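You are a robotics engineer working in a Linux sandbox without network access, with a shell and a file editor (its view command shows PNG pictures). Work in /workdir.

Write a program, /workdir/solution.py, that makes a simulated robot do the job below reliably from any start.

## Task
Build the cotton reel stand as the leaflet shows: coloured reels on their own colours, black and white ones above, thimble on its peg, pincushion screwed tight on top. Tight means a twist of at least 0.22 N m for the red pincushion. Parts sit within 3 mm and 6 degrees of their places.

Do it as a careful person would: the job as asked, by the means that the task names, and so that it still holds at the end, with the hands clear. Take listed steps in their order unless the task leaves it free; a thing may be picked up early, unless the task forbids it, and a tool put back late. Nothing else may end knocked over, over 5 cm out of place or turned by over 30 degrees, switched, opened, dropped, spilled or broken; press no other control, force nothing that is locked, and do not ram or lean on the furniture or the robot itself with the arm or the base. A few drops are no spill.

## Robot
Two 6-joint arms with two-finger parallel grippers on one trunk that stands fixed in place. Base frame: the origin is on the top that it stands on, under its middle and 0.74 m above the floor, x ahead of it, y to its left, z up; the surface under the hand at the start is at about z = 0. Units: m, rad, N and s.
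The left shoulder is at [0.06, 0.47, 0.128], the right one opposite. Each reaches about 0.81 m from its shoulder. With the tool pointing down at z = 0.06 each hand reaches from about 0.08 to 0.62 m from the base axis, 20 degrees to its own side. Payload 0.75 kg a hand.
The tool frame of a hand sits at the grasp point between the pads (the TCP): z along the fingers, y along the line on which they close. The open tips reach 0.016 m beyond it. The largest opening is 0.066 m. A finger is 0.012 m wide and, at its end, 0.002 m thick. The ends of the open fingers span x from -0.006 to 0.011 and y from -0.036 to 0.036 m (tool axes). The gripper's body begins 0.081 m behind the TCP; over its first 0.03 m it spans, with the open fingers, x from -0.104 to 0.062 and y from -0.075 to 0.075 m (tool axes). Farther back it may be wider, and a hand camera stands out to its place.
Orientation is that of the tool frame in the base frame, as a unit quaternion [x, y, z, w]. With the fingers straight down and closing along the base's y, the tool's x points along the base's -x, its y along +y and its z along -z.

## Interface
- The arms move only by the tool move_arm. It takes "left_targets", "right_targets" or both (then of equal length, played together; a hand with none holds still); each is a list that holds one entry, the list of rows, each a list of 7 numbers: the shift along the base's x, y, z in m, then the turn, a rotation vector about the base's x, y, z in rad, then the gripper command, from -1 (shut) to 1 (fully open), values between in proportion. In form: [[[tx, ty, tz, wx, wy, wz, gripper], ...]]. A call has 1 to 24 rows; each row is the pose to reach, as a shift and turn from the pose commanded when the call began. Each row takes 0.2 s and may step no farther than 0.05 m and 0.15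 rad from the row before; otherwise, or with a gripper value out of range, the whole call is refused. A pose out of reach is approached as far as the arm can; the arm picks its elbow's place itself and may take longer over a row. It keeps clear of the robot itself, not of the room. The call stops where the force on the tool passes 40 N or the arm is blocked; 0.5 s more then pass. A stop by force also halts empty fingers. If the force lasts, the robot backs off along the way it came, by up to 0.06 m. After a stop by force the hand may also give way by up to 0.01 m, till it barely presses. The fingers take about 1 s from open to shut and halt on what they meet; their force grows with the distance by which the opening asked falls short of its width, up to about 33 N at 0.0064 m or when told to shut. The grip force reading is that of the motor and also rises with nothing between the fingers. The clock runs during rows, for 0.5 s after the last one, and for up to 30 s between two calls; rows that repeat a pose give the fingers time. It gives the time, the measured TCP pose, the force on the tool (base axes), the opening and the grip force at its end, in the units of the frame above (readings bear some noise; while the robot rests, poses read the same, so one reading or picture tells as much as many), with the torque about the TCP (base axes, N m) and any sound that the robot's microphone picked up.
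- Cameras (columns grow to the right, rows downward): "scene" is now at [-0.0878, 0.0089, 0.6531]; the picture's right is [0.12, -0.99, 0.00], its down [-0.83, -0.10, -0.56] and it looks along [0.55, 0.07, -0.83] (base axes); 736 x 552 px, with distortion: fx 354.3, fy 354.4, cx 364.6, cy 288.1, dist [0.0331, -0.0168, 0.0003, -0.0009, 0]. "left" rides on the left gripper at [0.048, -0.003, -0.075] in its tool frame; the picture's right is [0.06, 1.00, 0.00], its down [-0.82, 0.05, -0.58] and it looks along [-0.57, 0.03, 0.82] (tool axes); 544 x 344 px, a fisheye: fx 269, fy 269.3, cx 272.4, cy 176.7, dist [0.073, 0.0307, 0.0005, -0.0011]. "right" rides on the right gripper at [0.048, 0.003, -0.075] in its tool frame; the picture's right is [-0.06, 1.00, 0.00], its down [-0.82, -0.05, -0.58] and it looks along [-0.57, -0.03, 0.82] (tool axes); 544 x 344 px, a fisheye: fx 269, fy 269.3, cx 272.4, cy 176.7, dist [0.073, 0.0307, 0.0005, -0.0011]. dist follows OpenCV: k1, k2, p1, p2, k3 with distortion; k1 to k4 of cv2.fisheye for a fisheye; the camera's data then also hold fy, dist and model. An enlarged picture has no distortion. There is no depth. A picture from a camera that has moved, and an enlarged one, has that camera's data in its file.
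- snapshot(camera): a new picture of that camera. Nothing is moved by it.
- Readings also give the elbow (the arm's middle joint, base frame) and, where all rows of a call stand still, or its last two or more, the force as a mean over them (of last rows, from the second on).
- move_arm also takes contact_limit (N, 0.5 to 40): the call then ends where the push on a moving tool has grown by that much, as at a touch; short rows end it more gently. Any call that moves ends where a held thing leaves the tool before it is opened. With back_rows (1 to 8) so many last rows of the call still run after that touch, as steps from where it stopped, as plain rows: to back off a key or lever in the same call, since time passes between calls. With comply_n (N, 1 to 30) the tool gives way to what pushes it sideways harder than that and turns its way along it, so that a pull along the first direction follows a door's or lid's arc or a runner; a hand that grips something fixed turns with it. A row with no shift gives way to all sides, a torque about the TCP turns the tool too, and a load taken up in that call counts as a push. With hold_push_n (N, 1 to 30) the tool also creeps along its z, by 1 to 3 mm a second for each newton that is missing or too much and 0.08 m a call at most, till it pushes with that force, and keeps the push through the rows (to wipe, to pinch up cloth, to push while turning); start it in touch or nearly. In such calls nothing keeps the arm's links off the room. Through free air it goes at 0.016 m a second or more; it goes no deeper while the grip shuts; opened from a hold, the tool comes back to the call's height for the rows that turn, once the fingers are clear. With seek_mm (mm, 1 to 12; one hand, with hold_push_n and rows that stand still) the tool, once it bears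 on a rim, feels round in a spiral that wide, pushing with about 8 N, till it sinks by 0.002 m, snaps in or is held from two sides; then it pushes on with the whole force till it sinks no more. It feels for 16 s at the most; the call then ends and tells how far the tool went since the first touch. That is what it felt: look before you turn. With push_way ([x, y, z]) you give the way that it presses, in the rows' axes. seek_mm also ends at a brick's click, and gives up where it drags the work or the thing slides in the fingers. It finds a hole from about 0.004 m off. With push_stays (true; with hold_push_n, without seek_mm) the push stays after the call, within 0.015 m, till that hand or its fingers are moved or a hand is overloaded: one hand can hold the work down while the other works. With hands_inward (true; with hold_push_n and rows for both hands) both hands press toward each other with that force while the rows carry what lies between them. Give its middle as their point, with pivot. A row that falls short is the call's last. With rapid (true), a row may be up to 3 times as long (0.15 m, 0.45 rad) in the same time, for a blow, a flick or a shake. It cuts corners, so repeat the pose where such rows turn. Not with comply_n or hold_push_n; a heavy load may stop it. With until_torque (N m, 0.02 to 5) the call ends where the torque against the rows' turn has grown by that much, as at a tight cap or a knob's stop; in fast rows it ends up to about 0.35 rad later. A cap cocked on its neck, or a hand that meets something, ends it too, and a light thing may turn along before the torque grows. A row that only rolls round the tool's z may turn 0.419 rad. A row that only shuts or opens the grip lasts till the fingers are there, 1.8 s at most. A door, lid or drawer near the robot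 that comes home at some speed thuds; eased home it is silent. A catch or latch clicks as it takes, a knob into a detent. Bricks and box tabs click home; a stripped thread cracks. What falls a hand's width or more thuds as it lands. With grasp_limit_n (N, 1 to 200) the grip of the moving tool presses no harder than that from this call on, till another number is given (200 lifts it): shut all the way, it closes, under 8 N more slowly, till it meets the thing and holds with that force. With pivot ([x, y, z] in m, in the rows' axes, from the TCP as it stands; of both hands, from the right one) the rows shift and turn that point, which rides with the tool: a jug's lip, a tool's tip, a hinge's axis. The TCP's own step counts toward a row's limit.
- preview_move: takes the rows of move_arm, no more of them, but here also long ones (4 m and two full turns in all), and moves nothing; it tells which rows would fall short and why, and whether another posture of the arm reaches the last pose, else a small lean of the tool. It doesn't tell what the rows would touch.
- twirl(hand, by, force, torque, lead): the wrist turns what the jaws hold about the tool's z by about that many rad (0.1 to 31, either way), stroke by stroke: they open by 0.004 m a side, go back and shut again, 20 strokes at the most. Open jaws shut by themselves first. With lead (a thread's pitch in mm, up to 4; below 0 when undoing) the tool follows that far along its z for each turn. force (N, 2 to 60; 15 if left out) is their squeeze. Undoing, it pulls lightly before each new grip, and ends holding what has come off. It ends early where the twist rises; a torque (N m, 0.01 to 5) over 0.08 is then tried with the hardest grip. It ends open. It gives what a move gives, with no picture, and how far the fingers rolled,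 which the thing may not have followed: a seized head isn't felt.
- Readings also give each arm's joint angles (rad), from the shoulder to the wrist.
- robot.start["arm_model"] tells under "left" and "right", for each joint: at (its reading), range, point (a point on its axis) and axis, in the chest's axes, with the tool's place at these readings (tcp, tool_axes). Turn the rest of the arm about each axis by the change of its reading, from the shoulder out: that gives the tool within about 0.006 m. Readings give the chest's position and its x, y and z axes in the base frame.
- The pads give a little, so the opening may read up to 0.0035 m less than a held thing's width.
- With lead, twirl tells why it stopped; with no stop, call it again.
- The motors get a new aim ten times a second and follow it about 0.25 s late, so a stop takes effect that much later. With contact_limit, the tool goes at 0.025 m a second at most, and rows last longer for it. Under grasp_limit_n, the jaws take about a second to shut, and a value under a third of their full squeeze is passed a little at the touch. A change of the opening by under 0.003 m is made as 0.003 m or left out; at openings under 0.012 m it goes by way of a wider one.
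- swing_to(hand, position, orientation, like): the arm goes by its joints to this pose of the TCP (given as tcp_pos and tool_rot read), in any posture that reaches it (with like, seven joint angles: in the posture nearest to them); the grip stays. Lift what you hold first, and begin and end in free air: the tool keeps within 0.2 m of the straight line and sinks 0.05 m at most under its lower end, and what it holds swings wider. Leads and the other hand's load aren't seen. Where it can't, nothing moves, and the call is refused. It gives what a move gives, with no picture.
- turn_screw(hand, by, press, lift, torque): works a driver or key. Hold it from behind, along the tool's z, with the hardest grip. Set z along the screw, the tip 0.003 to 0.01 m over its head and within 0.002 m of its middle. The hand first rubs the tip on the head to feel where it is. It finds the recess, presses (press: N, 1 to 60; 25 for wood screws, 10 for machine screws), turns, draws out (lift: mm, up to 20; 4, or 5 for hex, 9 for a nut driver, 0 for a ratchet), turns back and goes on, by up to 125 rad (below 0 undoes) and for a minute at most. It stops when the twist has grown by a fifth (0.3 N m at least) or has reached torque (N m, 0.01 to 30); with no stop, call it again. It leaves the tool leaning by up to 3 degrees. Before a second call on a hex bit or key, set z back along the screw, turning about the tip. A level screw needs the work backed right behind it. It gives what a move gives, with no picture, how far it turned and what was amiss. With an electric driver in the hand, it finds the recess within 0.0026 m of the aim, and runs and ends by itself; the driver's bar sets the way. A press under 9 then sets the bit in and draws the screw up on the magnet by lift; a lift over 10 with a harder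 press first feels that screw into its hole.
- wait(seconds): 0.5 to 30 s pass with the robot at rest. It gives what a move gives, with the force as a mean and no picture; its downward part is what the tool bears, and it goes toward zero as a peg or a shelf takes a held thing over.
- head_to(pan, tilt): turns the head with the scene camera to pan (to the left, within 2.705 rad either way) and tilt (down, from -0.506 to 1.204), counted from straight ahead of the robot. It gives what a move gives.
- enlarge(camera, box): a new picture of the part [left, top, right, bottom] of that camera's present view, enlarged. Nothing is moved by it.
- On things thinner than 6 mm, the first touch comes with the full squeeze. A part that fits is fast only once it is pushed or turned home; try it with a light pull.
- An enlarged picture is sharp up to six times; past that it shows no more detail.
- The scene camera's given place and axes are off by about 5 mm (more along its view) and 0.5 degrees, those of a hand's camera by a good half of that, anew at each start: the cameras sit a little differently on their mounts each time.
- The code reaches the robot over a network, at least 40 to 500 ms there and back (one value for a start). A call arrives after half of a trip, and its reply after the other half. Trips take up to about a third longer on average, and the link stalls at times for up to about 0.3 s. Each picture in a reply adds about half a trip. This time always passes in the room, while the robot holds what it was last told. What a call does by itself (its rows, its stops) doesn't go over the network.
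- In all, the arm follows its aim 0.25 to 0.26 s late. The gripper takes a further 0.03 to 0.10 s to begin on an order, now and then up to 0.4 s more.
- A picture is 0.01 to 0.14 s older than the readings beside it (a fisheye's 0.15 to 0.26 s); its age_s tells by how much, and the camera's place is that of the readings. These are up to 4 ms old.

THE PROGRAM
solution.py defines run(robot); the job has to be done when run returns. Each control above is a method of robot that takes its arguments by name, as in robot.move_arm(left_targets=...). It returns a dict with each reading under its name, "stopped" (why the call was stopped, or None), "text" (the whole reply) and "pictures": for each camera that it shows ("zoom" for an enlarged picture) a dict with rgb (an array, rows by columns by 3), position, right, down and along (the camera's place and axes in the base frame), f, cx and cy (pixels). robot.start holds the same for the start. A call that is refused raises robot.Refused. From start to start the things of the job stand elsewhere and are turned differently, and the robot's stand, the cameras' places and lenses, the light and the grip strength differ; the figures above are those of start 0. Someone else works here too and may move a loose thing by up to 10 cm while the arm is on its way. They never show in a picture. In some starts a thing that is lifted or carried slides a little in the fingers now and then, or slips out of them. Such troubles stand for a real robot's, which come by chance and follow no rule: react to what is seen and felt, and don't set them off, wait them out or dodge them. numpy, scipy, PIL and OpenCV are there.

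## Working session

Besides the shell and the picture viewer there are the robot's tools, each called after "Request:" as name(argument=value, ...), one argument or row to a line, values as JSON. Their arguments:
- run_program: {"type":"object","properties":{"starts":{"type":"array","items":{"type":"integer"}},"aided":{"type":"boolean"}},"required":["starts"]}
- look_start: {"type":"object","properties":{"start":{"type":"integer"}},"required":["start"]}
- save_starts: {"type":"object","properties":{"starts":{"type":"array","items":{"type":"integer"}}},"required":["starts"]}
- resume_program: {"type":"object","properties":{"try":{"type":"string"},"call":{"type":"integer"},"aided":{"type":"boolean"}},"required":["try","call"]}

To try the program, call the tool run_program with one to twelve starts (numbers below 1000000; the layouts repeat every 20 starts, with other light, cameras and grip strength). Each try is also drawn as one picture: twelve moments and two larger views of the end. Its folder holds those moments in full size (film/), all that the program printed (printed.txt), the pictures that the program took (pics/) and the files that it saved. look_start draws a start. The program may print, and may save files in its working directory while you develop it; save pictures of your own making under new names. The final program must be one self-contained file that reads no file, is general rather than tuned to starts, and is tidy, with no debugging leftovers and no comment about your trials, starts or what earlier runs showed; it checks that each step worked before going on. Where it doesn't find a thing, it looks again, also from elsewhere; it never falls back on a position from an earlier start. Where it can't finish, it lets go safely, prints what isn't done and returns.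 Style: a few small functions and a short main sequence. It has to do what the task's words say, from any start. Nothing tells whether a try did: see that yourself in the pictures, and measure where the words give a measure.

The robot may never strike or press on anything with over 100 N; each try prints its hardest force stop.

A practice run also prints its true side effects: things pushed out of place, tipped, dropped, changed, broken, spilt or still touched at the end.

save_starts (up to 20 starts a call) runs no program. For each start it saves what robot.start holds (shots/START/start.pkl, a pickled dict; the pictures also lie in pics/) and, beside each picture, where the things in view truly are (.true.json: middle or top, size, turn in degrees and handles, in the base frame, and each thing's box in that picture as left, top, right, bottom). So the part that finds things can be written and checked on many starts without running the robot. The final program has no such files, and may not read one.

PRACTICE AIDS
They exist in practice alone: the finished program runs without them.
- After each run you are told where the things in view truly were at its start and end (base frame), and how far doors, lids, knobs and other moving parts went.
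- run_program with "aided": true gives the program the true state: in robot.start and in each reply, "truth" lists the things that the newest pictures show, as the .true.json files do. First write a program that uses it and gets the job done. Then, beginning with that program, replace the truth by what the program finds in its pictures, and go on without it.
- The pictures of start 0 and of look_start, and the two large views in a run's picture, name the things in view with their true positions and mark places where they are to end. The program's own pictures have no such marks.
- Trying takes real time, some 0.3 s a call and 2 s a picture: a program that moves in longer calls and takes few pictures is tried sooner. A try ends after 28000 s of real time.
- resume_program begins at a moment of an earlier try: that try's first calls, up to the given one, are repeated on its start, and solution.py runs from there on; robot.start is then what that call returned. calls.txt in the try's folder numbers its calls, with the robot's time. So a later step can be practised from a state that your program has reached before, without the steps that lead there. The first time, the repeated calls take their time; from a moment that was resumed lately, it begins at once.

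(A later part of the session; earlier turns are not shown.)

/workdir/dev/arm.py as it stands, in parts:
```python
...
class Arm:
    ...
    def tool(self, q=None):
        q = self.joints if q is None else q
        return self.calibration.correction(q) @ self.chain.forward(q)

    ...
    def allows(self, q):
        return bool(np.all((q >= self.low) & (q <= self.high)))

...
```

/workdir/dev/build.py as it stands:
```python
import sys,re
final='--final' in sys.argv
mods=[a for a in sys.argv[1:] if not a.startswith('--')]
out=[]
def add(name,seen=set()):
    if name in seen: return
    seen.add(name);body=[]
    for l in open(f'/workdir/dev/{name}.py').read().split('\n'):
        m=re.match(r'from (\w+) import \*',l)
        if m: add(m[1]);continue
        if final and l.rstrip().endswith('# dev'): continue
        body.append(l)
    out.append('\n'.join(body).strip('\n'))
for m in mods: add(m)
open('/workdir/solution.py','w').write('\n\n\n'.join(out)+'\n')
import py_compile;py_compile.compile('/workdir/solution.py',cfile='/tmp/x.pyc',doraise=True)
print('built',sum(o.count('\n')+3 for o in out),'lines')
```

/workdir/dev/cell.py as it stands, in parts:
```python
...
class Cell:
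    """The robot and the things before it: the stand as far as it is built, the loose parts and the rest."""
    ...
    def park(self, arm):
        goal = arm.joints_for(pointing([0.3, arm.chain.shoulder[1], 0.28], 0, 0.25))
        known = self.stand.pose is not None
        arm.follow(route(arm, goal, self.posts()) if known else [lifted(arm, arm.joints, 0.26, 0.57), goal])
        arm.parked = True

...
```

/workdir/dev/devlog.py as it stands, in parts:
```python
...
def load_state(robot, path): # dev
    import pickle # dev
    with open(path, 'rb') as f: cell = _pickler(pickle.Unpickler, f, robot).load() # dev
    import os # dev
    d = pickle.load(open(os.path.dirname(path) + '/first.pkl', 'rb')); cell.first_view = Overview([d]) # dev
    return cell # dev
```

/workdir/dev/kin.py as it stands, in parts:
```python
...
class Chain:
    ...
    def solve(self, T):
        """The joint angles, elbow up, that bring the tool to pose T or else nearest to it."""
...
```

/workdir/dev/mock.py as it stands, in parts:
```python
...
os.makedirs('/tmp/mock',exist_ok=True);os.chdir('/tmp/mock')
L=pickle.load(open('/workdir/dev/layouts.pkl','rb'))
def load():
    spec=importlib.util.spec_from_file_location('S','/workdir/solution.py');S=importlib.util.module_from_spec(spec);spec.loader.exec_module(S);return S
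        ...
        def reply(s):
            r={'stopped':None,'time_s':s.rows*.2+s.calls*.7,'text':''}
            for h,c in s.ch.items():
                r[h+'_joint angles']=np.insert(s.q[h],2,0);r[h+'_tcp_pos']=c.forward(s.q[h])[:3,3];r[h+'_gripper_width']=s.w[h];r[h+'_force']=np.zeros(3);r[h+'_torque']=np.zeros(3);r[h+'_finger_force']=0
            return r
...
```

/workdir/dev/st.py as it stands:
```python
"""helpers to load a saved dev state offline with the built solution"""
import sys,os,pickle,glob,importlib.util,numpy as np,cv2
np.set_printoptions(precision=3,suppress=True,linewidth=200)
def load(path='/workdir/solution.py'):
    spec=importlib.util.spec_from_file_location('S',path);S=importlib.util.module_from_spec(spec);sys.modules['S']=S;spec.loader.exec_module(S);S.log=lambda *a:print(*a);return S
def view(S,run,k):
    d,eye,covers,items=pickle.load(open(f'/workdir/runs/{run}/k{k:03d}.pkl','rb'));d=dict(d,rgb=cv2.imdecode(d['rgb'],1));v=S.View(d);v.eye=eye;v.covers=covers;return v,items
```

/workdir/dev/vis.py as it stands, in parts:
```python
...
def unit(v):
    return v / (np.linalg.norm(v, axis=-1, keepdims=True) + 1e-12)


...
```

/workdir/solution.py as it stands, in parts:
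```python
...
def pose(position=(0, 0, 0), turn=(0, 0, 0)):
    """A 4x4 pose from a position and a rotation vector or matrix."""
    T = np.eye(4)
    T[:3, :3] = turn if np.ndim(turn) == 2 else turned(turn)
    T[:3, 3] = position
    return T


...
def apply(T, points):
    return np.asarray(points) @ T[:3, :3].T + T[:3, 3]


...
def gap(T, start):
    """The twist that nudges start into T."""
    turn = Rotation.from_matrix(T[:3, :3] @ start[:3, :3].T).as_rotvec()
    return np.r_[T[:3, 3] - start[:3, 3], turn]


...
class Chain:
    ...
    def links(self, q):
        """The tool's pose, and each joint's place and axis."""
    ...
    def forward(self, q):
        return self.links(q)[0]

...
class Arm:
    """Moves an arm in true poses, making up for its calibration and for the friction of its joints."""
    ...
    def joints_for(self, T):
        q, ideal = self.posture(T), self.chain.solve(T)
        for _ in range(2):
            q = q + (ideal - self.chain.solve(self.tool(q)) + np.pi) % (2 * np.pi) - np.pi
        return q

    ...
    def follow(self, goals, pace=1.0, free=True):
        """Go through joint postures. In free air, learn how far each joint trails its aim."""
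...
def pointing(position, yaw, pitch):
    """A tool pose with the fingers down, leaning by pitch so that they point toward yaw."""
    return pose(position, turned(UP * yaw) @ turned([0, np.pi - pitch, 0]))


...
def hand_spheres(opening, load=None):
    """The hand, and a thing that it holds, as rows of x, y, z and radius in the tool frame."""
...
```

View /tmp/m.png

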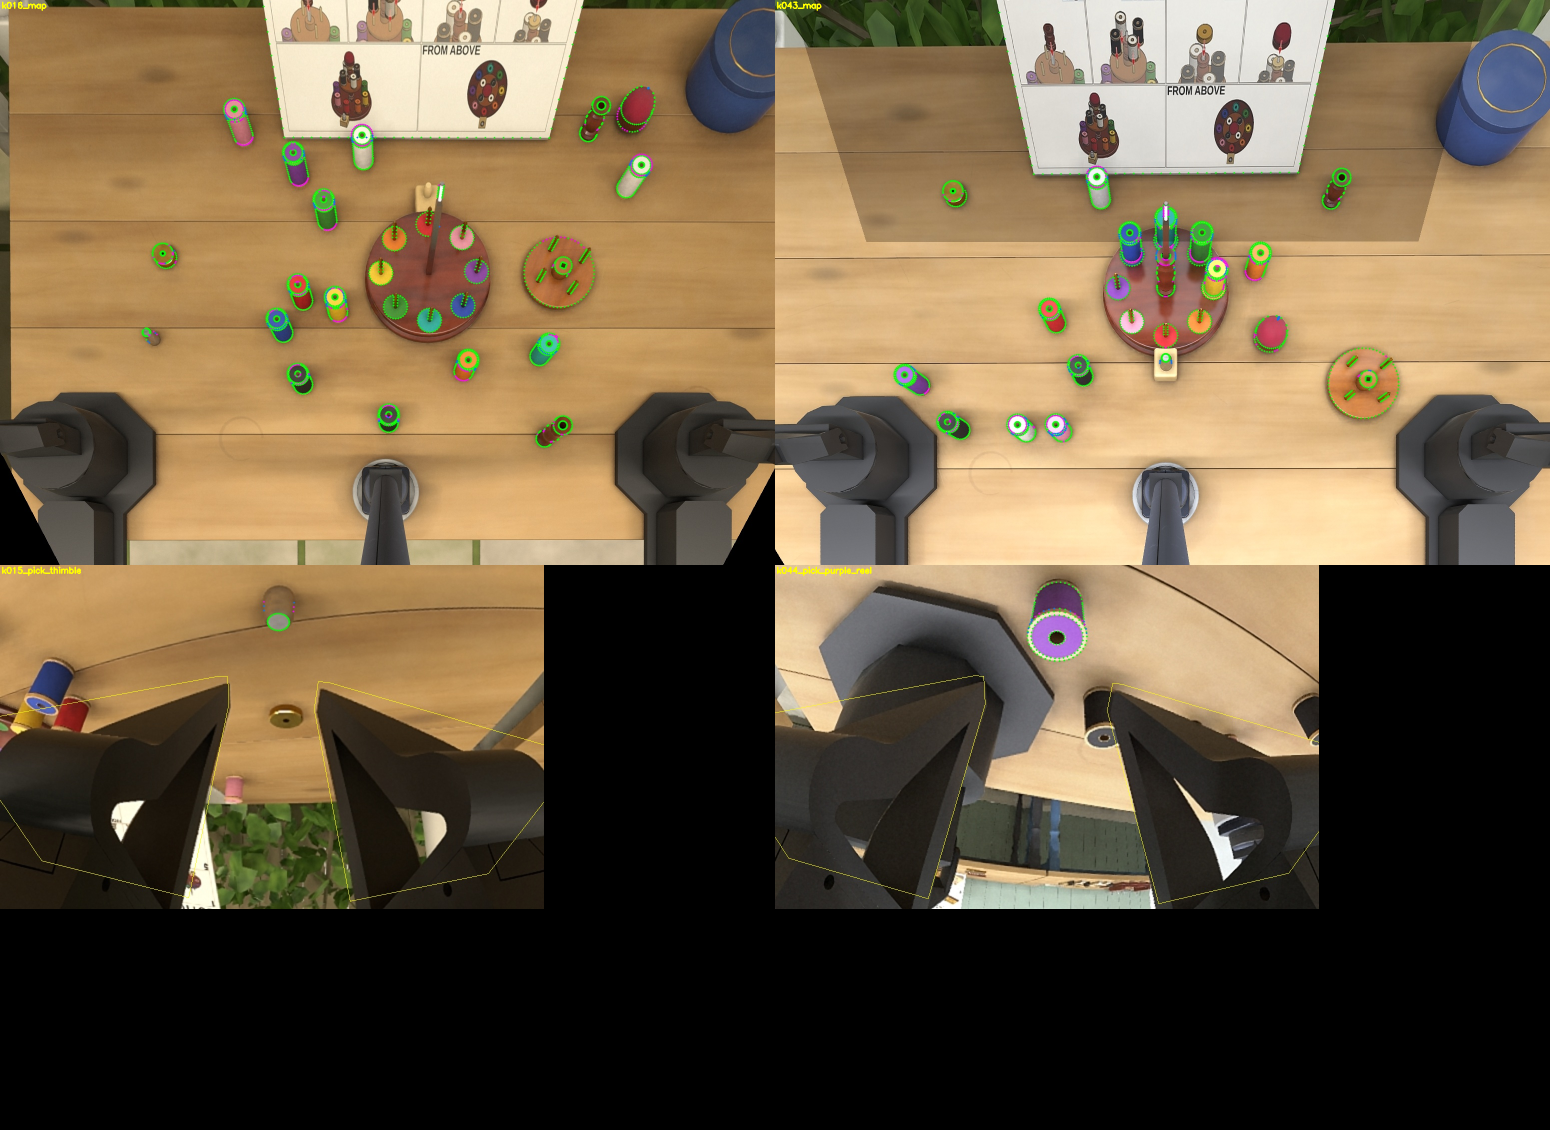

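```bash
cd /workdir; cat > /tmp/a.py <<'E'
import sys; sys.path.insert(0,'/workdir/dev')
from st import *
S=load()
class R: pass
for run,n in (('013_start18',100),('013_start18',200),('013_start18',300),('013_start18',400),('013_start3',106),('013_start3',206),('013_start3',306)):
    c=S.load_state(R(),f'/workdir/runs/{run}/state{n}.pkl')
    a=c.arms[0]
    print(run,n,'q',a.joints,'aim',a.aim,'tool',a.tool()[:3,3],a.tool()[:3,2]); print(a.reply['text'][:600].replace('\n',' | ')[:330]); print(a.friction.state)
print(a.chain.limits.T,a.low,a.high,a.chain.lengths)
E
python3 /tmp/a.py 2>&1 | cut -c1-400; cat dev/mock.py | head -70
```

```text
013_start18 100 q [ 0.603 -0.578  2.857 -0.335  0.374  0.6  ] aim [ 0.608 -0.341  2.876 -0.803  0.153  1.093] tool [0.251 0.376 0.042] [ 0.46  -0.169 -0.872]
time_s: 78.9 | left_tcp_pos: [0.2466, 0.3706, 0.0433] | left_tool_rot: [0.137, 0.956, -0.056, 0.252] | left_force: [1.7, -1.5, 1.4] | left_mean force: [0.4, -1.42, 1.42] | left_torque: [0.13, 0.07, 0.01] | left_gripper_width: 0.0 | left_finger_force: 17.2 | left_joint angles: [0.604, -0.578, 0.0, 2.857, -0.335, 0.374, 0.6] | lef
[ 0.003  0.222  0.026 -0.455 -0.22   0.476  0.003  0.012  0.006  0.002  0.003  0.002]
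013_start18 200 q [ 0.387 -0.684  2.877  0.393  0.423 -0.18 ] aim [ 0.436 -0.071  2.873 -1.17  -0.287  1.361] tool [0.242 0.367 0.055] [ 0.418 -0.344 -0.841]
time_s: 104.8 | left_tcp_pos: [0.2372, 0.364, 0.0556] | left_tool_rot: [0.119, 0.952, -0.149, 0.241] | left_force: [0.0, 0.5, -0.3] | left_mean force: [-0.85, -0.05, -0.63] | left_torque: [0.04, 0.17, -0.1] | left_gripper_width: 0.0 | left_finger_force: 17.0 | left_joint angles: [0.387, -0.684, 0.0, 2.876, 0.393, 0.422, -0.18] |
[ 0.033  0.57   0.037 -1.504 -0.694  1.531 -0.001  0.009  0.01   0.004  0.006  0.002]
013_start18 300 q [ 0.441 -0.935  2.864  0.221  0.489  0.375] aim [ 0.389  0.558  2.917 -0.976 -1.023  1.113] tool [0.244 0.366 0.1  ] [ 0.554 -0.378 -0.742]
time_s: 132.6 | left_tcp_pos: [0.2393, 0.3627, 0.1014] | left_tool_rot: [-0.043, 0.931, -0.216, 0.29] | left_force: [-0.3, 0.8, -0.5] | left_mean force: [-1.22, 1.12, 0.06] | left_torque: [0.03, 0.18, -0.03] | left_gripper_width: 0.0 | left_finger_force: 17.4 | left_joint angles: [0.442, -0.935, 0.0, 2.864, 0.222, 0.489, 0.375] 
[-0.062  1.47   0.047 -1.15  -1.505  1.011 -0.002  0.014  0.015  0.005  0.014  0.002]
013_start18 400 q [ 0.389 -0.161  2.761 -2.4    0.162  3.077] aim [ 0.327  1.309  2.808 -3.55  -1.343  4.088] tool [0.341 0.387 0.021] [ 0.613 -0.121 -0.781]
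time_s: 136.0 | left_tcp_pos: [0.3341, 0.3813, 0.0201] | left_tool_rot: [-0.15, 0.932, -0.12, 0.307] | left_force: [4.3, -1.1, 0.5] | left_torque: [0.04, 0.1, -0.11] | left_gripper_width: 0.0158 | left_finger_force: 0.0 | left_joint angles: [0.389, -0.162, 0.0, 2.761, -2.4, 0.162, 3.077] | left_elbow: [0.0698, 0.4661, 0.4341] | 
[-0.062  1.47   0.047 -1.15  -1.505  1.011 -0.002  0.014  0.015  0.005  0.014  0.002]
013_start3 106 q [ 0.32  -0.544  2.826  0.089  0.51  -0.33 ] aim [ 0.338 -0.505  2.83   0.057  0.475 -0.287] tool [0.24  0.399 0.031] [ 0.305 -0.168 -0.938]
time_s: 388.7 | left_tcp_pos: [0.2392, 0.4016, 0.0321] | left_tool_rot: [0.281, 0.944, -0.027, 0.174] | left_force: [-0.9, 1.4, 0.1] | left_mean force: [0.33, 0.46, 1.11] | left_torque: [-0.04, -0.14, -0.02] | left_gripper_width: 0.0 | left_finger_force: 21.3 | left_joint angles: [0.319, -0.543, 0.0, 2.827, 0.089, 0.51, -0.33] |
[ 0.023  0.035 -0.001 -0.042 -0.034  0.056  0.003  0.012  0.006  0.002  0.003  0.002]
013_start3 206 q [ 0.338 -0.326  2.539  0.146  1.246 -2.648] aim [ 0.359 -0.171  2.706  0.222  0.941 -2.72 ] tool [0.182 0.389 0.065] [-0.35  -0.081 -0.933]
time_s: 424.9 | left_tcp_pos: [0.1825, 0.3977, 0.0635] | left_tool_rot: [0.979, 0.111, -0.171, -0.004] | left_force: [1.1, -0.1, -1.5] | left_mean force: [1.32, -0.62, -0.5] | left_torque: [0.03, 0.0, -0.02] | left_gripper_width: 0.0 | left_finger_force: 18.7 | left_joint angles: [0.339, -0.326, 0.0, 2.539, 0.147, 1.246, -2.648]
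[ 0.017  0.123  0.137  0.071 -0.31  -0.068  0.002  0.012  0.006  0.002  0.003  0.002]
013_start3 306 q [ 0.306 -0.586  2.555  0.083  1.417 -2.608] aim [ 0.413  0.254  2.884  0.534  0.132 -2.797] tool [0.161 0.411 0.101] [-0.272 -0.059 -0.96 ]
time_s: 463.9 | left_tcp_pos: [0.1621, 0.4206, 0.1012] | left_tool_rot: [0.984, 0.124, -0.128, -0.014] | left_force: [3.0, -1.4, 1.4] | left_mean force: [2.48, -0.75, 0.71] | left_torque: [0.07, 0.1, -0.03] | left_gripper_width: 0.0 | left_finger_force: 20.6 | left_joint angles: [0.307, -0.585, 0.0, 2.555, 0.084, 1.415, -2.608] 
[ 0.102  0.778  0.402  0.419 -1.239 -0.198  0.003  0.014  0.004  0.002  0.004  0.002]
[[-3.054 -1.815  0.035 -3.054 -1.833 -3.054]
 [ 3.054  1.222  3.107  3.054  2.199  3.054]] [-2.2   -1.695  0.5   -2.2    0.25  -2.934] [2.2   1.122 3.007 2.2   2.099 2.954] [0.306 0.3   0.2  ]
"""Offline kinematic mock: python3 dev/mock.py layouts... (n+100 = mirrored); uses the built solution.py"""
import sys,os,pickle,time,importlib.util,numpy as np
from scipy.spatial.transform import Rotation
os.makedirs('/tmp/mock',exist_ok=True);os.chdir('/tmp/mock')
L=pickle.load(open('/workdir/dev/layouts.pkl','rb'))
def load():
    spec=importlib.util.spec_from_file_location('S','/workdir/solution.py');S=importlib.util.module_from_spec(spec);spec.loader.exec_module(S);return S
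def go(n,verbose=False):
    S=load();st=pickle.load(open(f'/workdir/shots/{n%100}/start.pkl','rb'))
    kinds={k.name:k for k in [S.FOOT,S.LEAFLET]+[s.kind for s in S.STEPS]}
    M=np.diag([1,-1,1,1.]) if n>=100 else np.eye(4)
    things=[S.Thing(kinds[k],M@T@M@(S.pose(turn=[0,0,np.pi]) if n>=100 and k=='foot' else np.eye(4))) for k,T in L[n%100]]
    if os.environ.get('LIE'):
        rng=np.random.default_rng(n)
        for t in things[2:]:
            if len(t.kind.rests)>1 and rng.random()<float(os.environ['LIE']): t.pose=S.pose([*t.pose[:2,3],0],[0,0,rng.uniform(0,7)])@t.kind.rests[1]
    class R:
        class Refused(Exception): pass
        start=st;rows=0;calls=0
        def __init__(s):
            s.ch={h:S.Chain(st,h) for h in('left','right')};s.q={h:np.array(st[h+'_joint angles'])[S.JOINTS] for h in s.ch};s.w={h:.066 for h in s.ch};s.next=0.03
        def reply(s):
            r={'stopped':None,'time_s':s.rows*.2+s.calls*.7,'text':''}
            for h,c in s.ch.items():
                r[h+'_joint angles']=np.insert(s.q[h],2,0);r[h+'_tcp_pos']=c.forward(s.q[h])[:3,3];r[h+'_gripper_width']=s.w[h];r[h+'_force']=np.zeros(3);r[h+'_torque']=np.zeros(3);r[h+'_finger_force']=0
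            return r
        def move_arm(s,**k):
            s.calls+=1
            for h,c in s.ch.items():
                rows=k.get(h+'_targets')
                if not rows: continue
                rows=np.array(rows[0]);d=np.diff(np.r_[np.zeros((1,7)),rows],axis=0);s.rows+=len(rows)
                assert len(rows)<=24 and np.linalg.norm(d[:,:3],axis=1).max()<=.05,d
                Rs=[np.eye(3)]+[S.turned(r[3:6]) for r in rows]
                assert max(Rotation.from_matrix(b@a.T).magnitude() for a,b in zip(Rs,Rs[1:]))<=.15
                T=S.nudged(c.forward(s.q[h]),rows[-1,:6]);s.q[h]=c.solve(T);s.q[h]=2*s.q[h]-c.solve(c.forward(s.q[h]))
                e=np.linalg.norm(S.gap(c.forward(s.q[h]),T))
                if e>3e-3: print('   out of reach',h,e)
                o=(rows[-1,6]+1)/2*.066;s.w[h]=o if o>.001 else s.next
            return s.reply()
        def twirl(s,**k): return s.reply()
        def wait(s,**k): return s.reply()
    r=R()
    class V:
        covers=[];joints=None
        def __init__(s): s.eye=np.eye(4)
    S.keep=lambda *a:''
    S.log=(lambda *a:print(*a)) if verbose else (lambda *a: trace.append('[%s]'%' '.join(map(str,a))) if a[0] in('TROUBLE',' route') else None)
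    S.locate=lambda view,shape,prior,*a,**k:(prior,.7,np.eye(6)*1e6)
    S.Arm.look=lambda self:V()
    S.Cell.watch_stand=lambda *a:None
    S.Calibration.update=lambda *a:None
    S.Calibration.slopes=lambda s,*a:np.zeros((6,len(s.state)))
    def survey(self,ks):
        for a in self.arms:
            if not a.parked: self.park(a)
        if self.stand.pose is None: self.stand.pose=things[0].pose;self.others=things[1:2];self.loose=things[2:]
    S.Cell.survey=survey
    trace=[];pick=S.pick
    def pick2(cell,arm,thing,pitch,*a,**k):
        r.next=thing.kind.width-.002;trace.append('%s:%s%d'%(thing.kind.name[:3],arm.hand[0],pitch));return pick(cell,arm,thing,pitch,*a,**k)
    S.pick=pick2
    t=time.process_time();S.run(r)
    print(n,'cpu %.0f'%(time.process_time()-t),'robot %.0f'%r.reply()['time_s'],'calls',r.calls,*trace,flush=True)
    return S
if __name__=='__main__':
    for a in sys.argv[1:]:
        if a!='-v': go(int(a),'-v' in sys.argv)
```

```bash
cd /workdir; cp solution.py /tmp/sol_job.py; cat > dev/x_prev.py <<'E'
from cell import *
import pickle, time


def run(robot):
    cell = Cell(robot)
    arm = cell.arms[0]
    sh = arm.chain.shoulder
    arm.follow([arm.joints_for(pointing([0.36, sh[1], 0.2], 0, 0))])
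    start = arm.chain.forward(arm.aim)
    out = []
    for z in (0.03,):
        for pitch in (0, 20, -20, 40):
            for spin in (0, 90, 170):
                rs = np.arange(0.30, 0.07, -0.01)
                Ts = [pointing([sh[0] + r, sh[1], z], 0, np.radians(pitch)) @ pose(turn=[0, 0, np.radians(spin)]) for r in rs]
                rows = [[*gap(T, start).tolist(), 1.0] for T in Ts]
                t = time.time()
                try:
                    r = robot.preview_move(left_targets=[rows])
                    print(z, pitch, spin, '%.1f' % (time.time() - t), [k for k in r if k != 'text'], r['text'][:700])
                except robot.Refused as e:
                    print('refused', e)
E
python3 dev/build.py x_prev
```

```text
built 1202 lines
```

Request:
run_program(
  starts=[0],
)

```text
start 0: the program ran to its end; ended at 4 s after 13 calls; force stops 0; side effects: none; picture: runs/014_start0/film.png
truly, at the start (base frame, m): reel stand foot middle [0.391, 0.033, 0.087], turned -102.0 degrees; red cotton reel middle [0.508, 0.268, 0.021], turned 13.0 degrees; orange cotton reel middle [0.145, -0.08, 0.021], turned -51.0 degrees; yellow cotton reel middle [0.291, 0.26, 0.021], turned -156.0 degrees; green cotton reel middle [0.289, 0.413, 0.021], turned -131.0 degrees; teal cotton reel middle [0.358, -0.214, 0.021], turned -87.0 degrees; blue cotton reel middle [0.463, 0.389, 0.021], turned 77.0 degrees; purple cotton reel middle [0.366, 0.406, 0.021], turned -116.0 degrees; pink cotton reel middle [0.202, 0.334, 0.021], turned -28.0 degrees; white cotton reel middle [0.407, -0.233, 0.021], turned -88.0 degrees; black cotton reel middle [0.371, 0.342, 0.021], turned -131.0 degrees; white cotton reel middle [0.149,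 0.254, 0.021], turned -8.0 degrees; black cotton reel middle [0.626, 0.316, 0.021], turned 108.0 degrees; silver thimble middle [0.457, 0.258, 0.012], turned 74.0 degrees; long turned pillar middle [0.466, -0.192, 0.034], turned -172.0 degrees; round tier middle [0.159, -0.286, 0.02], turned -8.0 degrees
truly, at the end (base frame, m): reel stand foot middle [0.391, 0.033, 0.087], turned -102.0 degrees; red cotton reel middle [0.508, 0.268, 0.021], turned 13.0 degrees; orange cotton reel middle [0.145, -0.08, 0.021], turned -51.0 degrees; yellow cotton reel middle [0.291, 0.26, 0.021], turned -156.0 degrees; green cotton reel middle [0.289, 0.413, 0.021], turned -131.0 degrees; teal cotton reel middle [0.358, -0.214, 0.021], turned -87.0 degrees; blue cotton reel middle [0.463, 0.389, 0.021], turned 77.0 degrees; purple cotton reel middle [0.366, 0.406, 0.021], turned -116.0 degrees; pink cotton reel middle [0.202, 0.334, 0.021], turned -28.0 degrees; white cotton reel middle [0.407, -0.233, 0.021], turned -88.0 degrees; black cotton reel middle [0.371, 0.342, 0.021], turned -131.0 degrees; white cotton reel middle [0.149, 0.254, 0.021], turned -8.0 degrees; black cotton reel middle [0.626, 0.316, 0.021], turned 108.0 degrees; silver thimble middle [0.457, 0.258, 0.012], turned 74.0 degrees; long turned pillar middle [0.466, -0.192, 0.034], turned -172.0 degrees; round tier middle [0.159, -0.286, 0.02], turned -8.0 degrees
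hes the last pose from here)
0.03 20 0 0.2 ['stopped', 'left hand would fall short', 'pictures'] left hand would fall short: row 13, 14, 15, 16, 17, 18, 19, 20, 21, 22, 23 (row 13: the arm would meet the robot's body; short by 0.008 m and 0.0 rad; no clear posture reaches the last pose from here)
0.03 20 90 0.2 ['stopped', 'left hand would fall short', 'pictures'] left hand would fall short: row 11, 12, 13, 14, 15, 16, 17, 18, 19, 20, 21, 22, 23 (row 11: the arm would meet the robot's body; short by 0.007 m and 0.0 rad; no clear posture reaches the last pose from here)
0.03 20 170 0.2 ['stopped', 'left hand would fall short', 'pictures'] left hand would fall short: row 11, 12, 13, 14, 15, 16, 17, 18, 19, 20, 21, 22, 23 (row 11: the arm would meet the robot's body; short by 0.01 m and 0.0 rad; no clear posture reaches the last pose from here)
0.03 -20 0 0.2 ['stopped', 'left hand would fall short', 'pictures'] left hand would fall short: row 19, 20, 21, 22, 23 (row 19: the arm would meet the robot's body; short by 0.004 m and 0.0 rad; no clear posture reaches the last pose from here)
0.03 -20 90 0.2 ['stopped', 'left hand would fall short', 'pictures'] left hand would fall short: row 16, 17, 18, 19, 20, 21, 22, 23 (row 16: the arm would meet the robot's body; short by 0.004 m and 0.0 rad; no clear posture reaches the last pose from here)
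0.03 -20 170 0.2 ['stopped', 'left hand would fall short', 'pictures'] left hand would fall short: row 19, 20, 21, 22, 23 (row 19: the arm would meet the robot's body; short by 0.006 m and 0.0 rad; no clear posture reaches the last pose from here)
0.03 40 0 0.2 ['stopped', 'left hand would fall short', 'pictures'] left hand would fall short: row 9, 10, 11, 12, 13, 14, 15, 16, 17, 18, 19, 20, 21, 22, 23 (row 9: the arm can't take that pose from this posture; short by 0.004 m and 0.0 rad; no clear posture reaches the last pose from here)
0.03 40 90 0.2 ['stopped', 'left hand would fall short', 'pictures'] left hand would fall short: row 1, 8, 9, 10, 11, 12, 13, 14, 15, 16, 17, 18, 19, 20, 21, 22, 23 (row 1: the arm can't take that pose from this posture; short by 0.007 m and 0.07 rad; no clear posture reaches the last pose from here)
0.03 40 170 0.2 ['stopped', 'left hand would fall short', 'pictures'] left hand would fall short: row 5, 6, 7, 8, 9, 10, 11, 12, 13, 14, 15, 16, 17, 18, 19, 20, 21, 22, 23 (row 5: the arm would meet the robot's body; short by 0.011 m and 0.0 rad; no clear posture reaches the last pose from here)
```

```bash
cd /workdir; cat > dev/x_prev.py <<'E'
from cell import *
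import pickle, time, re


def run(robot):
    cell = Cell(robot)
    arm = cell.arms[0]
    sh = arm.chain.shoulder
    cell.park(cell.arms[1])
    arm.follow([arm.joints_for(pointing([0.36, sh[1], 0.2], 0, 0))])
    start = arm.chain.forward(arm.aim)
    out = []
    rng = np.random.default_rng(0)
    for i in range(500):
        z = rng.choice([0.012, 0.03, 0.06, 0.1, 0.15, 0.22, 0.3])
        pitch, yaw, az = rng.uniform(0, 50), rng.uniform(-180, 180), rng.uniform(-100, 0)
        spin = rng.choice([0, 180, rng.uniform(-180, 180)])
        way = np.array([np.cos(np.radians(az)), np.sin(np.radians(az)), 0])
        Ts = [pointing([*(sh + r * way)[:2], z], np.radians(yaw + az), np.radians(pitch)) @ pose(turn=[0, 0, np.radians(spin)]) for r in np.arange(0.30, 0.07, -0.01)]
        qs = [arm.chain.solve(T) for T in Ts]
        if not arm.allows(qs[0]):
            continue
        rows = [[*gap(T, start).tolist(), 0.3] for T in Ts]
        try:
            r = robot.preview_move(left_targets=[rows])
            out.append((z, pitch, yaw, az, spin, Ts, qs, r['text']))
        except robot.Refused as e:
            pass
    # sweeps toward the middle of the robot (camera pole)
    out2 = []
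    for i in range(150):
        z = rng.choice([0.03, 0.1, 0.2, 0.3])
        pitch, yaw, y = rng.uniform(0, 40), rng.uniform(-180, 180), rng.uniform(-0.1, 0.15)
        Ts = [pointing([x, y, z], np.radians(yaw), np.radians(pitch)) for x in np.arange(0.26, 0.03, -0.01)]
        qs = [arm.chain.solve(T) for T in Ts]
        if not arm.allows(qs[0]):
            continue
        try:
            r = robot.preview_move(left_targets=[[[*gap(T, start).tolist(), 0.3] for T in Ts]])
            out2.append((z, pitch, yaw, y, 0, Ts, qs, r['text']))
        except robot.Refused as e:
            pass
    pickle.dump((out, out2, {k: v for k, v in robot.start.items() if k != 'pictures'}), open('prev.pkl', 'wb'))
    print(len(out), len(out2))
E
python3 dev/build.py x_prev
```

```text
built 1223 lines
```

Request:
run_program(
  starts=[0],
)

```text
start 0: the program ran to its end; ended at 87 s after 556 calls; force stops 0; side effects: none; picture: runs/015_start0/film.png
truly, at the start (base frame, m): reel stand foot middle [0.391, 0.033, 0.087], turned -102.0 degrees; red cotton reel middle [0.508, 0.268, 0.021], turned 13.0 degrees; orange cotton reel middle [0.145, -0.08, 0.021], turned -51.0 degrees; yellow cotton reel middle [0.291, 0.26, 0.021], turned -156.0 degrees; green cotton reel middle [0.289, 0.413, 0.021], turned -131.0 degrees; teal cotton reel middle [0.358, -0.214, 0.021], turned -87.0 degrees; blue cotton reel middle [0.463, 0.389, 0.021], turned 77.0 degrees; purple cotton reel middle [0.366, 0.406, 0.021], turned -116.0 degrees; pink cotton reel middle [0.202, 0.334, 0.021], turned -28.0 degrees; white cotton reel middle [0.407, -0.233, 0.021], turned -88.0 degrees; black cotton reel middle [0.371, 0.342, 0.021], turned -131.0 degrees; white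 cotton reel middle [0.149, 0.254, 0.021], turned -8.0 degrees; black cotton reel middle [0.626, 0.316, 0.021], turned 108.0 degrees; silver thimble middle [0.457, 0.258, 0.012], turned 74.0 degrees; long turned pillar middle [0.466, -0.192, 0.034], turned -172.0 degrees; round tier middle [0.159, -0.286, 0.02], turned -8.0 degrees
truly, at the end (base frame, m): reel stand foot middle [0.391, 0.033, 0.087], turned -102.0 degrees; red cotton reel middle [0.508, 0.268, 0.021], turned 13.0 degrees; orange cotton reel middle [0.145, -0.08, 0.021], turned -51.0 degrees; yellow cotton reel middle [0.291, 0.26, 0.021], turned -156.0 degrees; green cotton reel middle [0.289, 0.413, 0.021], turned -131.0 degrees; teal cotton reel middle [0.358, -0.214, 0.021], turned -87.0 degrees; blue cotton reel middle [0.463, 0.389, 0.021], turned 77.0 degrees; purple cotton reel middle [0.366, 0.406, 0.021], turned -116.0 degrees; pink cotton reel middle [0.202, 0.334, 0.021], turned -28.0 degrees; white cotton reel middle [0.407, -0.233, 0.021], turned -88.0 degrees; black cotton reel middle [0.371, 0.342, 0.021], turned -131.0 degrees; white cotton reel middle [0.149, 0.254, 0.021], turned -8.0 degrees; black cotton reel middle [0.626, 0.316, 0.021], turned 108.0 degrees; silver thimble middle [0.457, 0.258, 0.012], turned 74.0 degrees; long turned pillar middle [0.466, -0.192, 0.034], turned -172.0 degrees; round tier middle [0.159, -0.286, 0.02], turned -8.0 degrees
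445 109
```

```bash
cd /workdir; cp /tmp/sol_job.py solution.py; cat > /tmp/b.py <<'E'
import sys,re; sys.path.insert(0,'/workdir/dev')
from st import *
S=load()
out,out2,start=pickle.load(open('/workdir/runs/015_start0/prev.pkl','rb'))
class R: pass
r=R(); r.start=start
arm=S.Arm(r,'left')
import collections
cnt=collections.Counter()
rows=[]
for o in out+out2:
    z,pitch,yaw,az,spin,Ts,qs,text=o
    m=re.search(r'fall short: row ([\d, ]+) \(row (\d+): ([^;]+); short by ([\d.]+) m',text)
    if not m: cnt['ok']+=1; rows.append((o,23,None)); continue
    L=[int(x) for x in m[1].split(',')]
    cnt[m[3]]+=1
    rows.append((o,L,m[3],float(m[4])))
print(cnt)
sph=S.hand_spheres(0.043)
for x in rows[:445]:
    o=x[0]
    if x[2] and 'body' in x[2]:
        k=x[1][0]-1
        if k<1: continue
        q=o[6][k]; T=o[5][k]
        P=S.apply(T,sph[:,:3]); 
        d=np.hypot(*(P[:,:2]-arm.chain.shoulder[:2]).T)-sph[:,3]
        i=d.argmin()
        _,pts,_=arm.chain.links(q)
        a,b=pts[1],pts[2]
        t=np.clip((P-a)@(b-a)/((b-a)@(b-a)),0,1); du=np.linalg.norm(P-a-t[:,None]*(b-a),axis=1)-sph[:,3]
        print('z%.2f p%2.0f y%4.0f sp%4.0f k%2d short %.3f'%(o[0],o[1],o[2],o[4],k,x[3]),q[1:],'base d %.3f at z %.3f'%(d[i],P[i,2]),sph[i,:3],'upper %.3f t %.2f'%(du.min(),t[du.argmin()]))
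E
python3 /tmp/b.py > /tmp/b.txt; head -1 /tmp/b.txt; wc -l /tmp/b.txt; tail -n +2 /tmp/b.txt | sort | awk 'NR%5==0' | cut -c1-170 | head -70
```

```text
Counter({"the arm would meet the robot's body": 279, 'ok': 179, 'joint 6 at its end (1 is at the shoulder)': 61, 'joint 5 at its end (1 is at the shoulder)': 28, 'joint 1 at its end (1 is at the shoulder)': 4, "the arm can't take that pose from this posture": 2, 'joint 1, 5 at its end (1 is at the shoulder)': 1})
244 /tmp/b.txt
z0.01 p 3 y  66 sp   0 k12 short 0.008 [-0.283  2.684 -0.074  0.723  1.253] base d 0.097 at z 0.113 [ 0.012  0.057 -0.102] upper 0.098 t 0.00
z0.01 p 5 y 179 sp 180 k18 short 0.011 [-0.433  2.8   -0.002  0.864 -0.018] base d 0.059 at z 0.094 [ 0.048  0.    -0.078] upper 0.066 t 0.00
z0.01 p 8 y -94 sp 180 k13 short 0.009 [-0.28   2.69   0.206  0.778  1.176] base d 0.090 at z 0.115 [ 0.012  0.057 -0.102] upper 0.090 t 0.00
z0.01 p10 y 111 sp 180 k13 short 0.006 [-0.24   2.659 -0.202  0.822 -0.887] base d 0.098 at z 0.115 [ 0.012 -0.057 -0.102] upper 0.098 t 0.00
z0.01 p13 y 133 sp   0 k15 short 0.007 [-0.237  2.666 -0.171  0.902  2.623] base d 0.094 at z 0.137 [-0.08  0.   -0.11] upper 0.094 t 0.02
z0.01 p15 y-161 sp  28 k18 short 0.010 [-0.276  2.711  0.072  0.965  2.838] base d 0.048 at z 0.137 [-0.08  0.   -0.11] upper 0.048 t 0.01
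z0.01 p20 y  46 sp   8 k13 short 0.009 [-0.404  2.834 -0.541  0.648  1.471] base d 0.078 at z 0.107 [ 0.012  0.057 -0.102] upper 0.081 t 0.00
z0.01 p23 y   3 sp-147 k 6 short 0.004 [-0.266  2.75  -0.107  0.258  2.726] base d 0.113 at z 0.087 [-0.08  0.   -0.11] upper 0.119 t 0.00
z0.01 p26 y 120 sp 180 k14 short 0.007 [-0.076  2.574 -0.332  1.024 -0.467] base d 0.116 at z 0.109 [ 0.012 -0.057 -0.102] upper 0.117 t 0.00
z0.01 p31 y 136 sp 180 k17 short 0.011 [-0.049  2.587 -0.242  1.11  -0.27 ] base d 0.102 at z 0.005 [ 0.009 -0.024  0.013] upper 0.111 t 0.00
z0.01 p38 y  66 sp   0 k10 short 0.009 [-0.058  2.692 -0.872  0.904  2.494] base d 0.102 at z 0.085 [ 0.012  0.057 -0.102] upper 0.108 t 0.00
z0.01 p45 y -51 sp 180 k 9 short 0.010 [-0.03   2.781  1.157  0.888  0.511] base d 0.094 at z 0.075 [-0.012  0.057 -0.102] upper 0.106 t 0.00
z0.01 p47 y -42 sp 156 k 5 short 0.006 [0.015 2.757 1.443 0.807 0.924] base d 0.120 at z 0.033 [-0.08  0.   -0.11] upper 0.122 t 0.18
z0.03 p 2 y 120 sp   0 k14 short 0.012 [-0.399  2.691 -0.038  0.868  2.158] base d 0.085 at z 0.132 [-0.012  0.057 -0.102] upper 0.085 t 0.00
z0.03 p 9 y  63 sp   0 k13 short 0.007 [-0.412  2.71  -0.203  0.808  1.408] base d 0.083 at z 0.129 [ 0.012  0.057 -0.102] upper 0.083 t 0.00
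z0.03 p11 y -33 sp 180 k15 short 0.009 [-0.583  2.818  0.176  0.776  2.289] base d 0.059 at z 0.123 [-0.08  0.   -0.11] upper 0.060 t 0.00
z0.03 p17 y  -7 sp -72 k11 short 0.007 [-0.505  2.8    0.104  0.555  0.997] base d 0.083 at z 0.110 [ 0.012  0.057 -0.102] upper 0.085 t 0.00
z0.03 p23 y -48 sp   0 k13 short 0.009 [-0.478  2.818  0.578  0.774 -1.711] base d 0.069 at z 0.119 [ 0.012 -0.057 -0.102] upper 0.070 t 0.00
z0.03 p28 y 152 sp  95 k16 short 0.009 [-0.105  2.527 -0.147  1.186  1.271] base d 0.109 at z 0.147 [ 0.012  0.057 -0.102] upper 0.107 t 0.10
z0.03 p33 y  94 sp   0 k14 short 0.014 [-0.15   2.627 -0.515  1.093  2.551] base d 0.093 at z 0.122 [-0.012  0.057 -0.102] upper 0.093 t 0.00
z0.03 p36 y 144 sp   0 k18 short 0.011 [-0.052  2.543 -0.192  1.257  2.943] base d 0.094 at z 0.166 [-0.08  0.   -0.11] upper 0.087 t 0.18
z0.03 p40 y -85 sp 180 k13 short 0.010 [-0.076  2.624  0.633  1.121  0.541] base d 0.096 at z 0.116 [ 0.012  0.057 -0.102] upper 0.097 t 0.01
z0.03 p46 y-108 sp   0 k14 short 0.006 [ 0.092  2.487  0.483  1.289 -2.793] base d 0.126 at z 0.109 [-0.012 -0.057 -0.102] upper 0.125 t 0.08
z0.06 p 1 y  23 sp  96 k15 short 0.009 [-0.564  2.673 -0.006  1.02  -1.262] base d 0.067 at z 0.161 [ 0.012 -0.057 -0.102] upper 0.073 t 0.00
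z0.06 p 5 y-142 sp 180 k15 short 0.005 [-0.492  2.632  0.054  1.072  0.576] base d 0.096 at z 0.163 [ 0.012  0.057 -0.102] upper 0.101 t 0.00
z0.06 p 8 y  49 sp -29 k14 short 0.007 [-0.58   2.69  -0.146  0.959  1.591] base d 0.069 at z 0.156 [ 0.012  0.057 -0.102] upper 0.073 t 0.00
z0.06 p11 y  77 sp   0 k14 short 0.010 [-0.516  2.658 -0.224  1.014  1.708] base d 0.075 at z 0.158 [ 0.012  0.057 -0.102] upper 0.080 t 0.00
z0.06 p21 y -89 sp 180 k14 short 0.006 [-0.409  2.627  0.38   1.108  0.956] base d 0.082 at z 0.159 [ 0.012  0.057 -0.102] upper 0.086 t 0.03
z0.06 p23 y -74 sp   0 k15 short 0.011 [-0.51   2.704  0.437  1.094 -2.055] base d 0.064 at z 0.149 [ 0.012 -0.057 -0.102] upper 0.067 t 0.00
z0.06 p29 y-133 sp -64 k16 short 0.011 [-0.211  2.512  0.24   1.311 -1.661] base d 0.101 at z 0.171 [ 0.012 -0.057 -0.102] upper 0.101 t 0.14
z0.06 p33 y-101 sp   0 k14 short 0.005 [-0.219  2.551  0.447  1.253 -2.535] base d 0.102 at z 0.152 [-0.012 -0.057 -0.102] upper 0.102 t 0.07
z0.06 p39 y -37 sp 114 k10 short 0.008 [-0.521  2.829  0.918  0.849  2.374] base d 0.055 at z 0.125 [-0.08  0.   -0.11] upper 0.055 t 0.00
z0.06 p43 y -59 sp-177 k12 short 0.011 [-0.323  2.743  0.814  1.126  0.723] base d 0.074 at z 0.124 [-0.012  0.057 -0.102] upper 0.074 t 0.00
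z0.10 p 3 y   2 sp   0 k20 short 0.007 [-0.939  2.691 -0.002  1.331  0.038] base d 0.028 at z 0.175 [ 0.048  0.    -0.078] upper 0.047 t 0.01
z0.10 p 5 y 130 sp 180 k21 short 0.013 [-0.865  2.668 -0.061  1.404 -0.733] base d 0.032 at z 0.203 [ 0.012 -0.057 -0.102] upper 0.053 t 0.00
z0.10 p 7 y-150 sp-127 k22 short 0.012 [-0.866  2.671  0.049  1.45  -0.519] base d 0.030 at z 0.181 [ 0.048  0.    -0.078] upper 0.052 t 0.04
z0.10 p13 y 119 sp  31 k20 short 0.004 [-0.728  2.629 -0.158  1.413  1.89 ] base d 0.032 at z 0.208 [-0.012  0.057 -0.102] upper 0.062 t 0.00
z0.10 p19 y  70 sp   0 k18 short 0.005 [-0.784  2.671 -0.329  1.336  1.867] base d 0.032 at z 0.193 [ 0.012  0.057 -0.102] upper 0.058 t 0.08
z0.10 p22 y -34 sp  69 k16 short 0.010 [-0.923  2.735  0.369  1.167 -2.406] base d 0.033 at z 0.176 [-0.012 -0.057 -0.102] upper 0.050 t 0.00
z0.10 p27 y 108 sp   0 k17 short 0.008 [-0.465  2.543 -0.322  1.433  2.495] base d 0.078 at z 0.196 [-0.012  0.057 -0.102] upper 0.092 t 0.13
z0.10 p33 y 118 sp   0 k17 short 0.005 [-0.348  2.494 -0.311  1.496  2.653] base d 0.098 at z 0.192 [-0.012  0.057 -0.102] upper 0.106 t 0.15
z0.10 p34 y  94 sp 180 k17 short 0.009 [-0.459  2.581 -0.423  1.453 -0.684] base d 0.067 at z 0.192 [ 0.012 -0.057 -0.102] upper 0.081 t 0.12
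z0.10 p41 y -66 sp   0 k18 short 0.011 [-0.591  2.721  0.553  1.5   -2.392] base d 0.029 at z 0.185 [-0.012 -0.057 -0.102] upper 0.046 t 0.11
z0.10 p44 y 159 sp   0 k18 short 0.004 [-0.128  2.38  -0.118  1.645  3.009] base d 0.103 at z 0.090 [0.001 0.024 0.013] upper 0.104 t 0.38
z0.10 p48 y 108 sp   0 k19 short 0.010 [-0.236  2.538 -0.378  1.607  2.764] base d 0.082 at z 0.099 [0.002 0.026 0.   ] upper 0.086 t 0.00
z0.15 p30 y  83 sp 157 k21 short 0.006 [-0.775  2.553 -0.371  1.743 -0.371] base d 0.035 at z 0.232 [ 0.012 -0.057 -0.102] upper 0.061 t 0.01
z0.15 p36 y  64 sp   0 k20 short 0.004 [-0.813  2.606 -0.483  1.757  2.264] base d 0.009 at z 0.240 [-0.012  0.057 -0.102] upper 0.062 t 0.07
z0.15 p45 y  91 sp 124 k21 short 0.004 [-0.539  2.543 -0.401  1.826  0.46 ] base d 0.043 at z 0.224 [ 0.048  0.    -0.078] upper 0.066 t 0.00
```

```bash
cd /workdir; cat > /tmp/c.py <<'E'
exec(open('/tmp/b.py').read().split('sph=S.hand')[0])
from scipy.optimize import least_squares
B=[];OK=[]
for x in rows[:445]:
    o=x[0]
    if x[2] and 'body' in x[2]:
        k=x[1][0]-1
        if k<1: continue
        T=o[5][k].copy(); way=S.unit(o[5][0][:3,3]-o[5][5][:3,3]); T[:3,3]+=way*x[3]
        B.append(T)
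B=np.array(B); sh=arm.chain.shoulder
print(len(B),sh)
def dist(P,p):
    c=sh+[p[0],p[1],0]
    return np.hypot(np.hypot(P[...,0]-c[0],P[...,1]-c[1]),np.maximum(P[...,2]-p[2],0))
def res(p,n):
    sp=p[3:].reshape(n,4)
    pts=np.r_[sp[:,:3],sp[:,:3]*[1,-1,1]];rad=np.r_[sp[:,3],sp[:,3]]
    P=np.einsum('bij,nj->bni',B[:,:3,:3],pts)+B[:,None,:3,3]
    return (dist(P,p)-rad).min(axis=1)
rng=np.random.default_rng(0)
for n in (1,2,3,4,5):
    best=None
    for t in range(12):
        p0=np.r_[0,0,0.08,np.c_[rng.normal(0,.02,n),abs(rng.normal(0,.02,n)),np.linspace(-0.15,0,n+2)[1:-1]+rng.normal(0,.03,n),np.full(n,.14)].ravel()]
        f=least_squares(res,p0,args=(n,),loss='soft_l1',f_scale=.003)
        if best is None or f.cost<best.cost: best=f
    r=res(best.x,n); print(n,best.x[:3],'\n',best.x[3:].reshape(n,4),np.percentile(r,[0,2,10,50,90,98,100])*1e3)
for x in rows[445:]:
    o=x[0]
    if x[2] and 'body' in x[2]:
        k=x[1][0]-1
        print(o[5][k][:3,3],o[5][k][:3,2],x[3])
E
python3 /tmp/c.py | cut -c1-150 | head -70
```

```text
Counter({"the arm would meet the robot's body": 279, 'ok': 179, 'joint 6 at its end (1 is at the shoulder)': 61, 'joint 5 at its end (1 is at the shou
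243 [0.06  0.47  0.128]
1 [-0.003  0.004  0.031] 
 [[-0.004  0.024 -0.063  0.172]] [-22.032 -21.164 -13.87   -0.106  13.777  45.116  75.542]
2 [-0.    -0.001  0.032] 
 [[-0.021  0.027 -0.142  0.178]
 [ 0.     0.033 -0.04   0.15 ]] [-24.997 -20.651 -11.674  -0.07   12.323  22.975  37.2  ]
3 [ 0.001 -0.     0.033] 
 [[-0.068  0.    -0.15   0.158]
 [ 0.001  0.041 -0.083  0.155]
 [ 0.     0.034 -0.034  0.145]] [-23.043 -19.401 -10.228   0.159  10.837  19.598  28.856]
4 [-0.     0.     0.032] 
 [[ 0.002  0.015 -0.205  0.152]
 [ 0.001  0.041 -0.085  0.156]
 [-0.084  0.    -0.158  0.154]
 [-0.     0.034 -0.035  0.147]] [-23.045 -19.441 -10.984   0.542   9.966  19.352  28.63 ]
5 [ 0.001 -0.001  0.036] 
 [[-0.078  0.    -0.16   0.155]
 [ 0.028  0.01  -0.109  0.132]
 [ 0.001  0.044 -0.084  0.151]
 [ 0.014  0.034 -0.001  0.117]
 [-0.002  0.036 -0.047  0.147]] [-24.409 -20.085 -10.939  -0.005   9.076  19.6    25.71 ]
[ 0.04  -0.038  0.1  ] [ 0.096 -0.128 -0.987] 0.004
[ 0.12  -0.007  0.03 ] [ 0.402  0.469 -0.787] 0.012
[ 0.08  -0.022  0.03 ] [-0.282 -0.197 -0.939] 0.005
[ 0.11 -0.05  0.03] [ 0.353 -0.283 -0.892] 0.004
[ 0.1   -0.002  0.03 ] [ 0.148  0.343 -0.928] 0.011
[0.05  0.025 0.1  ] [-0.232 -0.031 -0.972] 0.004
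[0.07  0.002 0.03 ] [-0.492 -0.288 -0.821] 0.004
[0.06  0.029 0.1  ] [ 0.348 -0.539 -0.768] 0.008
[ 0.07  -0.067  0.03 ] [ 0.072  0.102 -0.992] 0.007
[0.07 0.02 0.1 ] [ 0.331 -0.245 -0.911] 0.01
[0.09  0.039 0.03 ] [ 0.086 -0.14  -0.986] 0.007
[ 0.04  -0.036  0.1  ] [-0.043 -0.02  -0.999] 0.013
[0.06  0.025 0.1  ] [ 0.127 -0.566 -0.815] 0.006
[0.11  0.033 0.03 ] [ 0.409  0.065 -0.91 ] 0.012
[0.06  0.077 0.03 ] [ 0.42  -0.388 -0.82 ] 0.006
[0.05  0.008 0.1  ] [ 0.063  0.071 -0.995] 0.005
[ 0.1  -0.03  0.03] [ 0.274  0.246 -0.93 ] 0.007
[ 0.04  -0.032  0.1  ] [-0.043 -0.005 -0.999] 0.013
[ 0.09 -0.03  0.03] [-0.07  -0.173 -0.983] 0.007
[0.05  0.047 0.1  ] [ 0.309 -0.378 -0.873] 0.006
[0.07  0.105 0.03 ] [ 0.27   0.467 -0.842] 0.01
[0.06  0.013 0.1  ] [ 0.178 -0.483 -0.857] 0.01
[0.08  0.002 0.1  ] [ 0.438  0.293 -0.85 ] 0.011
[ 0.05  -0.014  0.2  ] [ 0.206 -0.431 -0.878] 0.004
[0.08  0.017 0.1  ] [ 0.415 -0.344 -0.842] 0.012
[0.06  0.008 0.1  ] [ 0.439 -0.176 -0.881] 0.012
[ 0.07  -0.062  0.2  ] [ 0.595 -0.212 -0.775] 0.009
[0.05  0.025 0.2  ] [ 0.492 -0.407 -0.769] 0.012
[ 0.05  -0.057  0.1  ] [-0.062 -0.281 -0.958] 0.009
[ 0.07  -0.044  0.03 ] [ 0.061  0.011 -0.998] 0.009
[0.05  0.041 0.1  ] [-0.136 -0.034 -0.99 ] 0.012
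[ 0.05  -0.059  0.03 ] [ 0.045 -0.137 -0.99 ] 0.005
[0.08  0.015 0.03 ] [-0.243 -0.467 -0.85 ] 0.007
[0.09  0.006 0.03 ] [ 0.089  0.088 -0.992] 0.004
[0.06  0.064 0.1  ] [ 0.472  0.129 -0.872] 0.008
[ 0.1   -0.047  0.03 ] [ 0.288 -0.117 -0.95 ] 0.006
```

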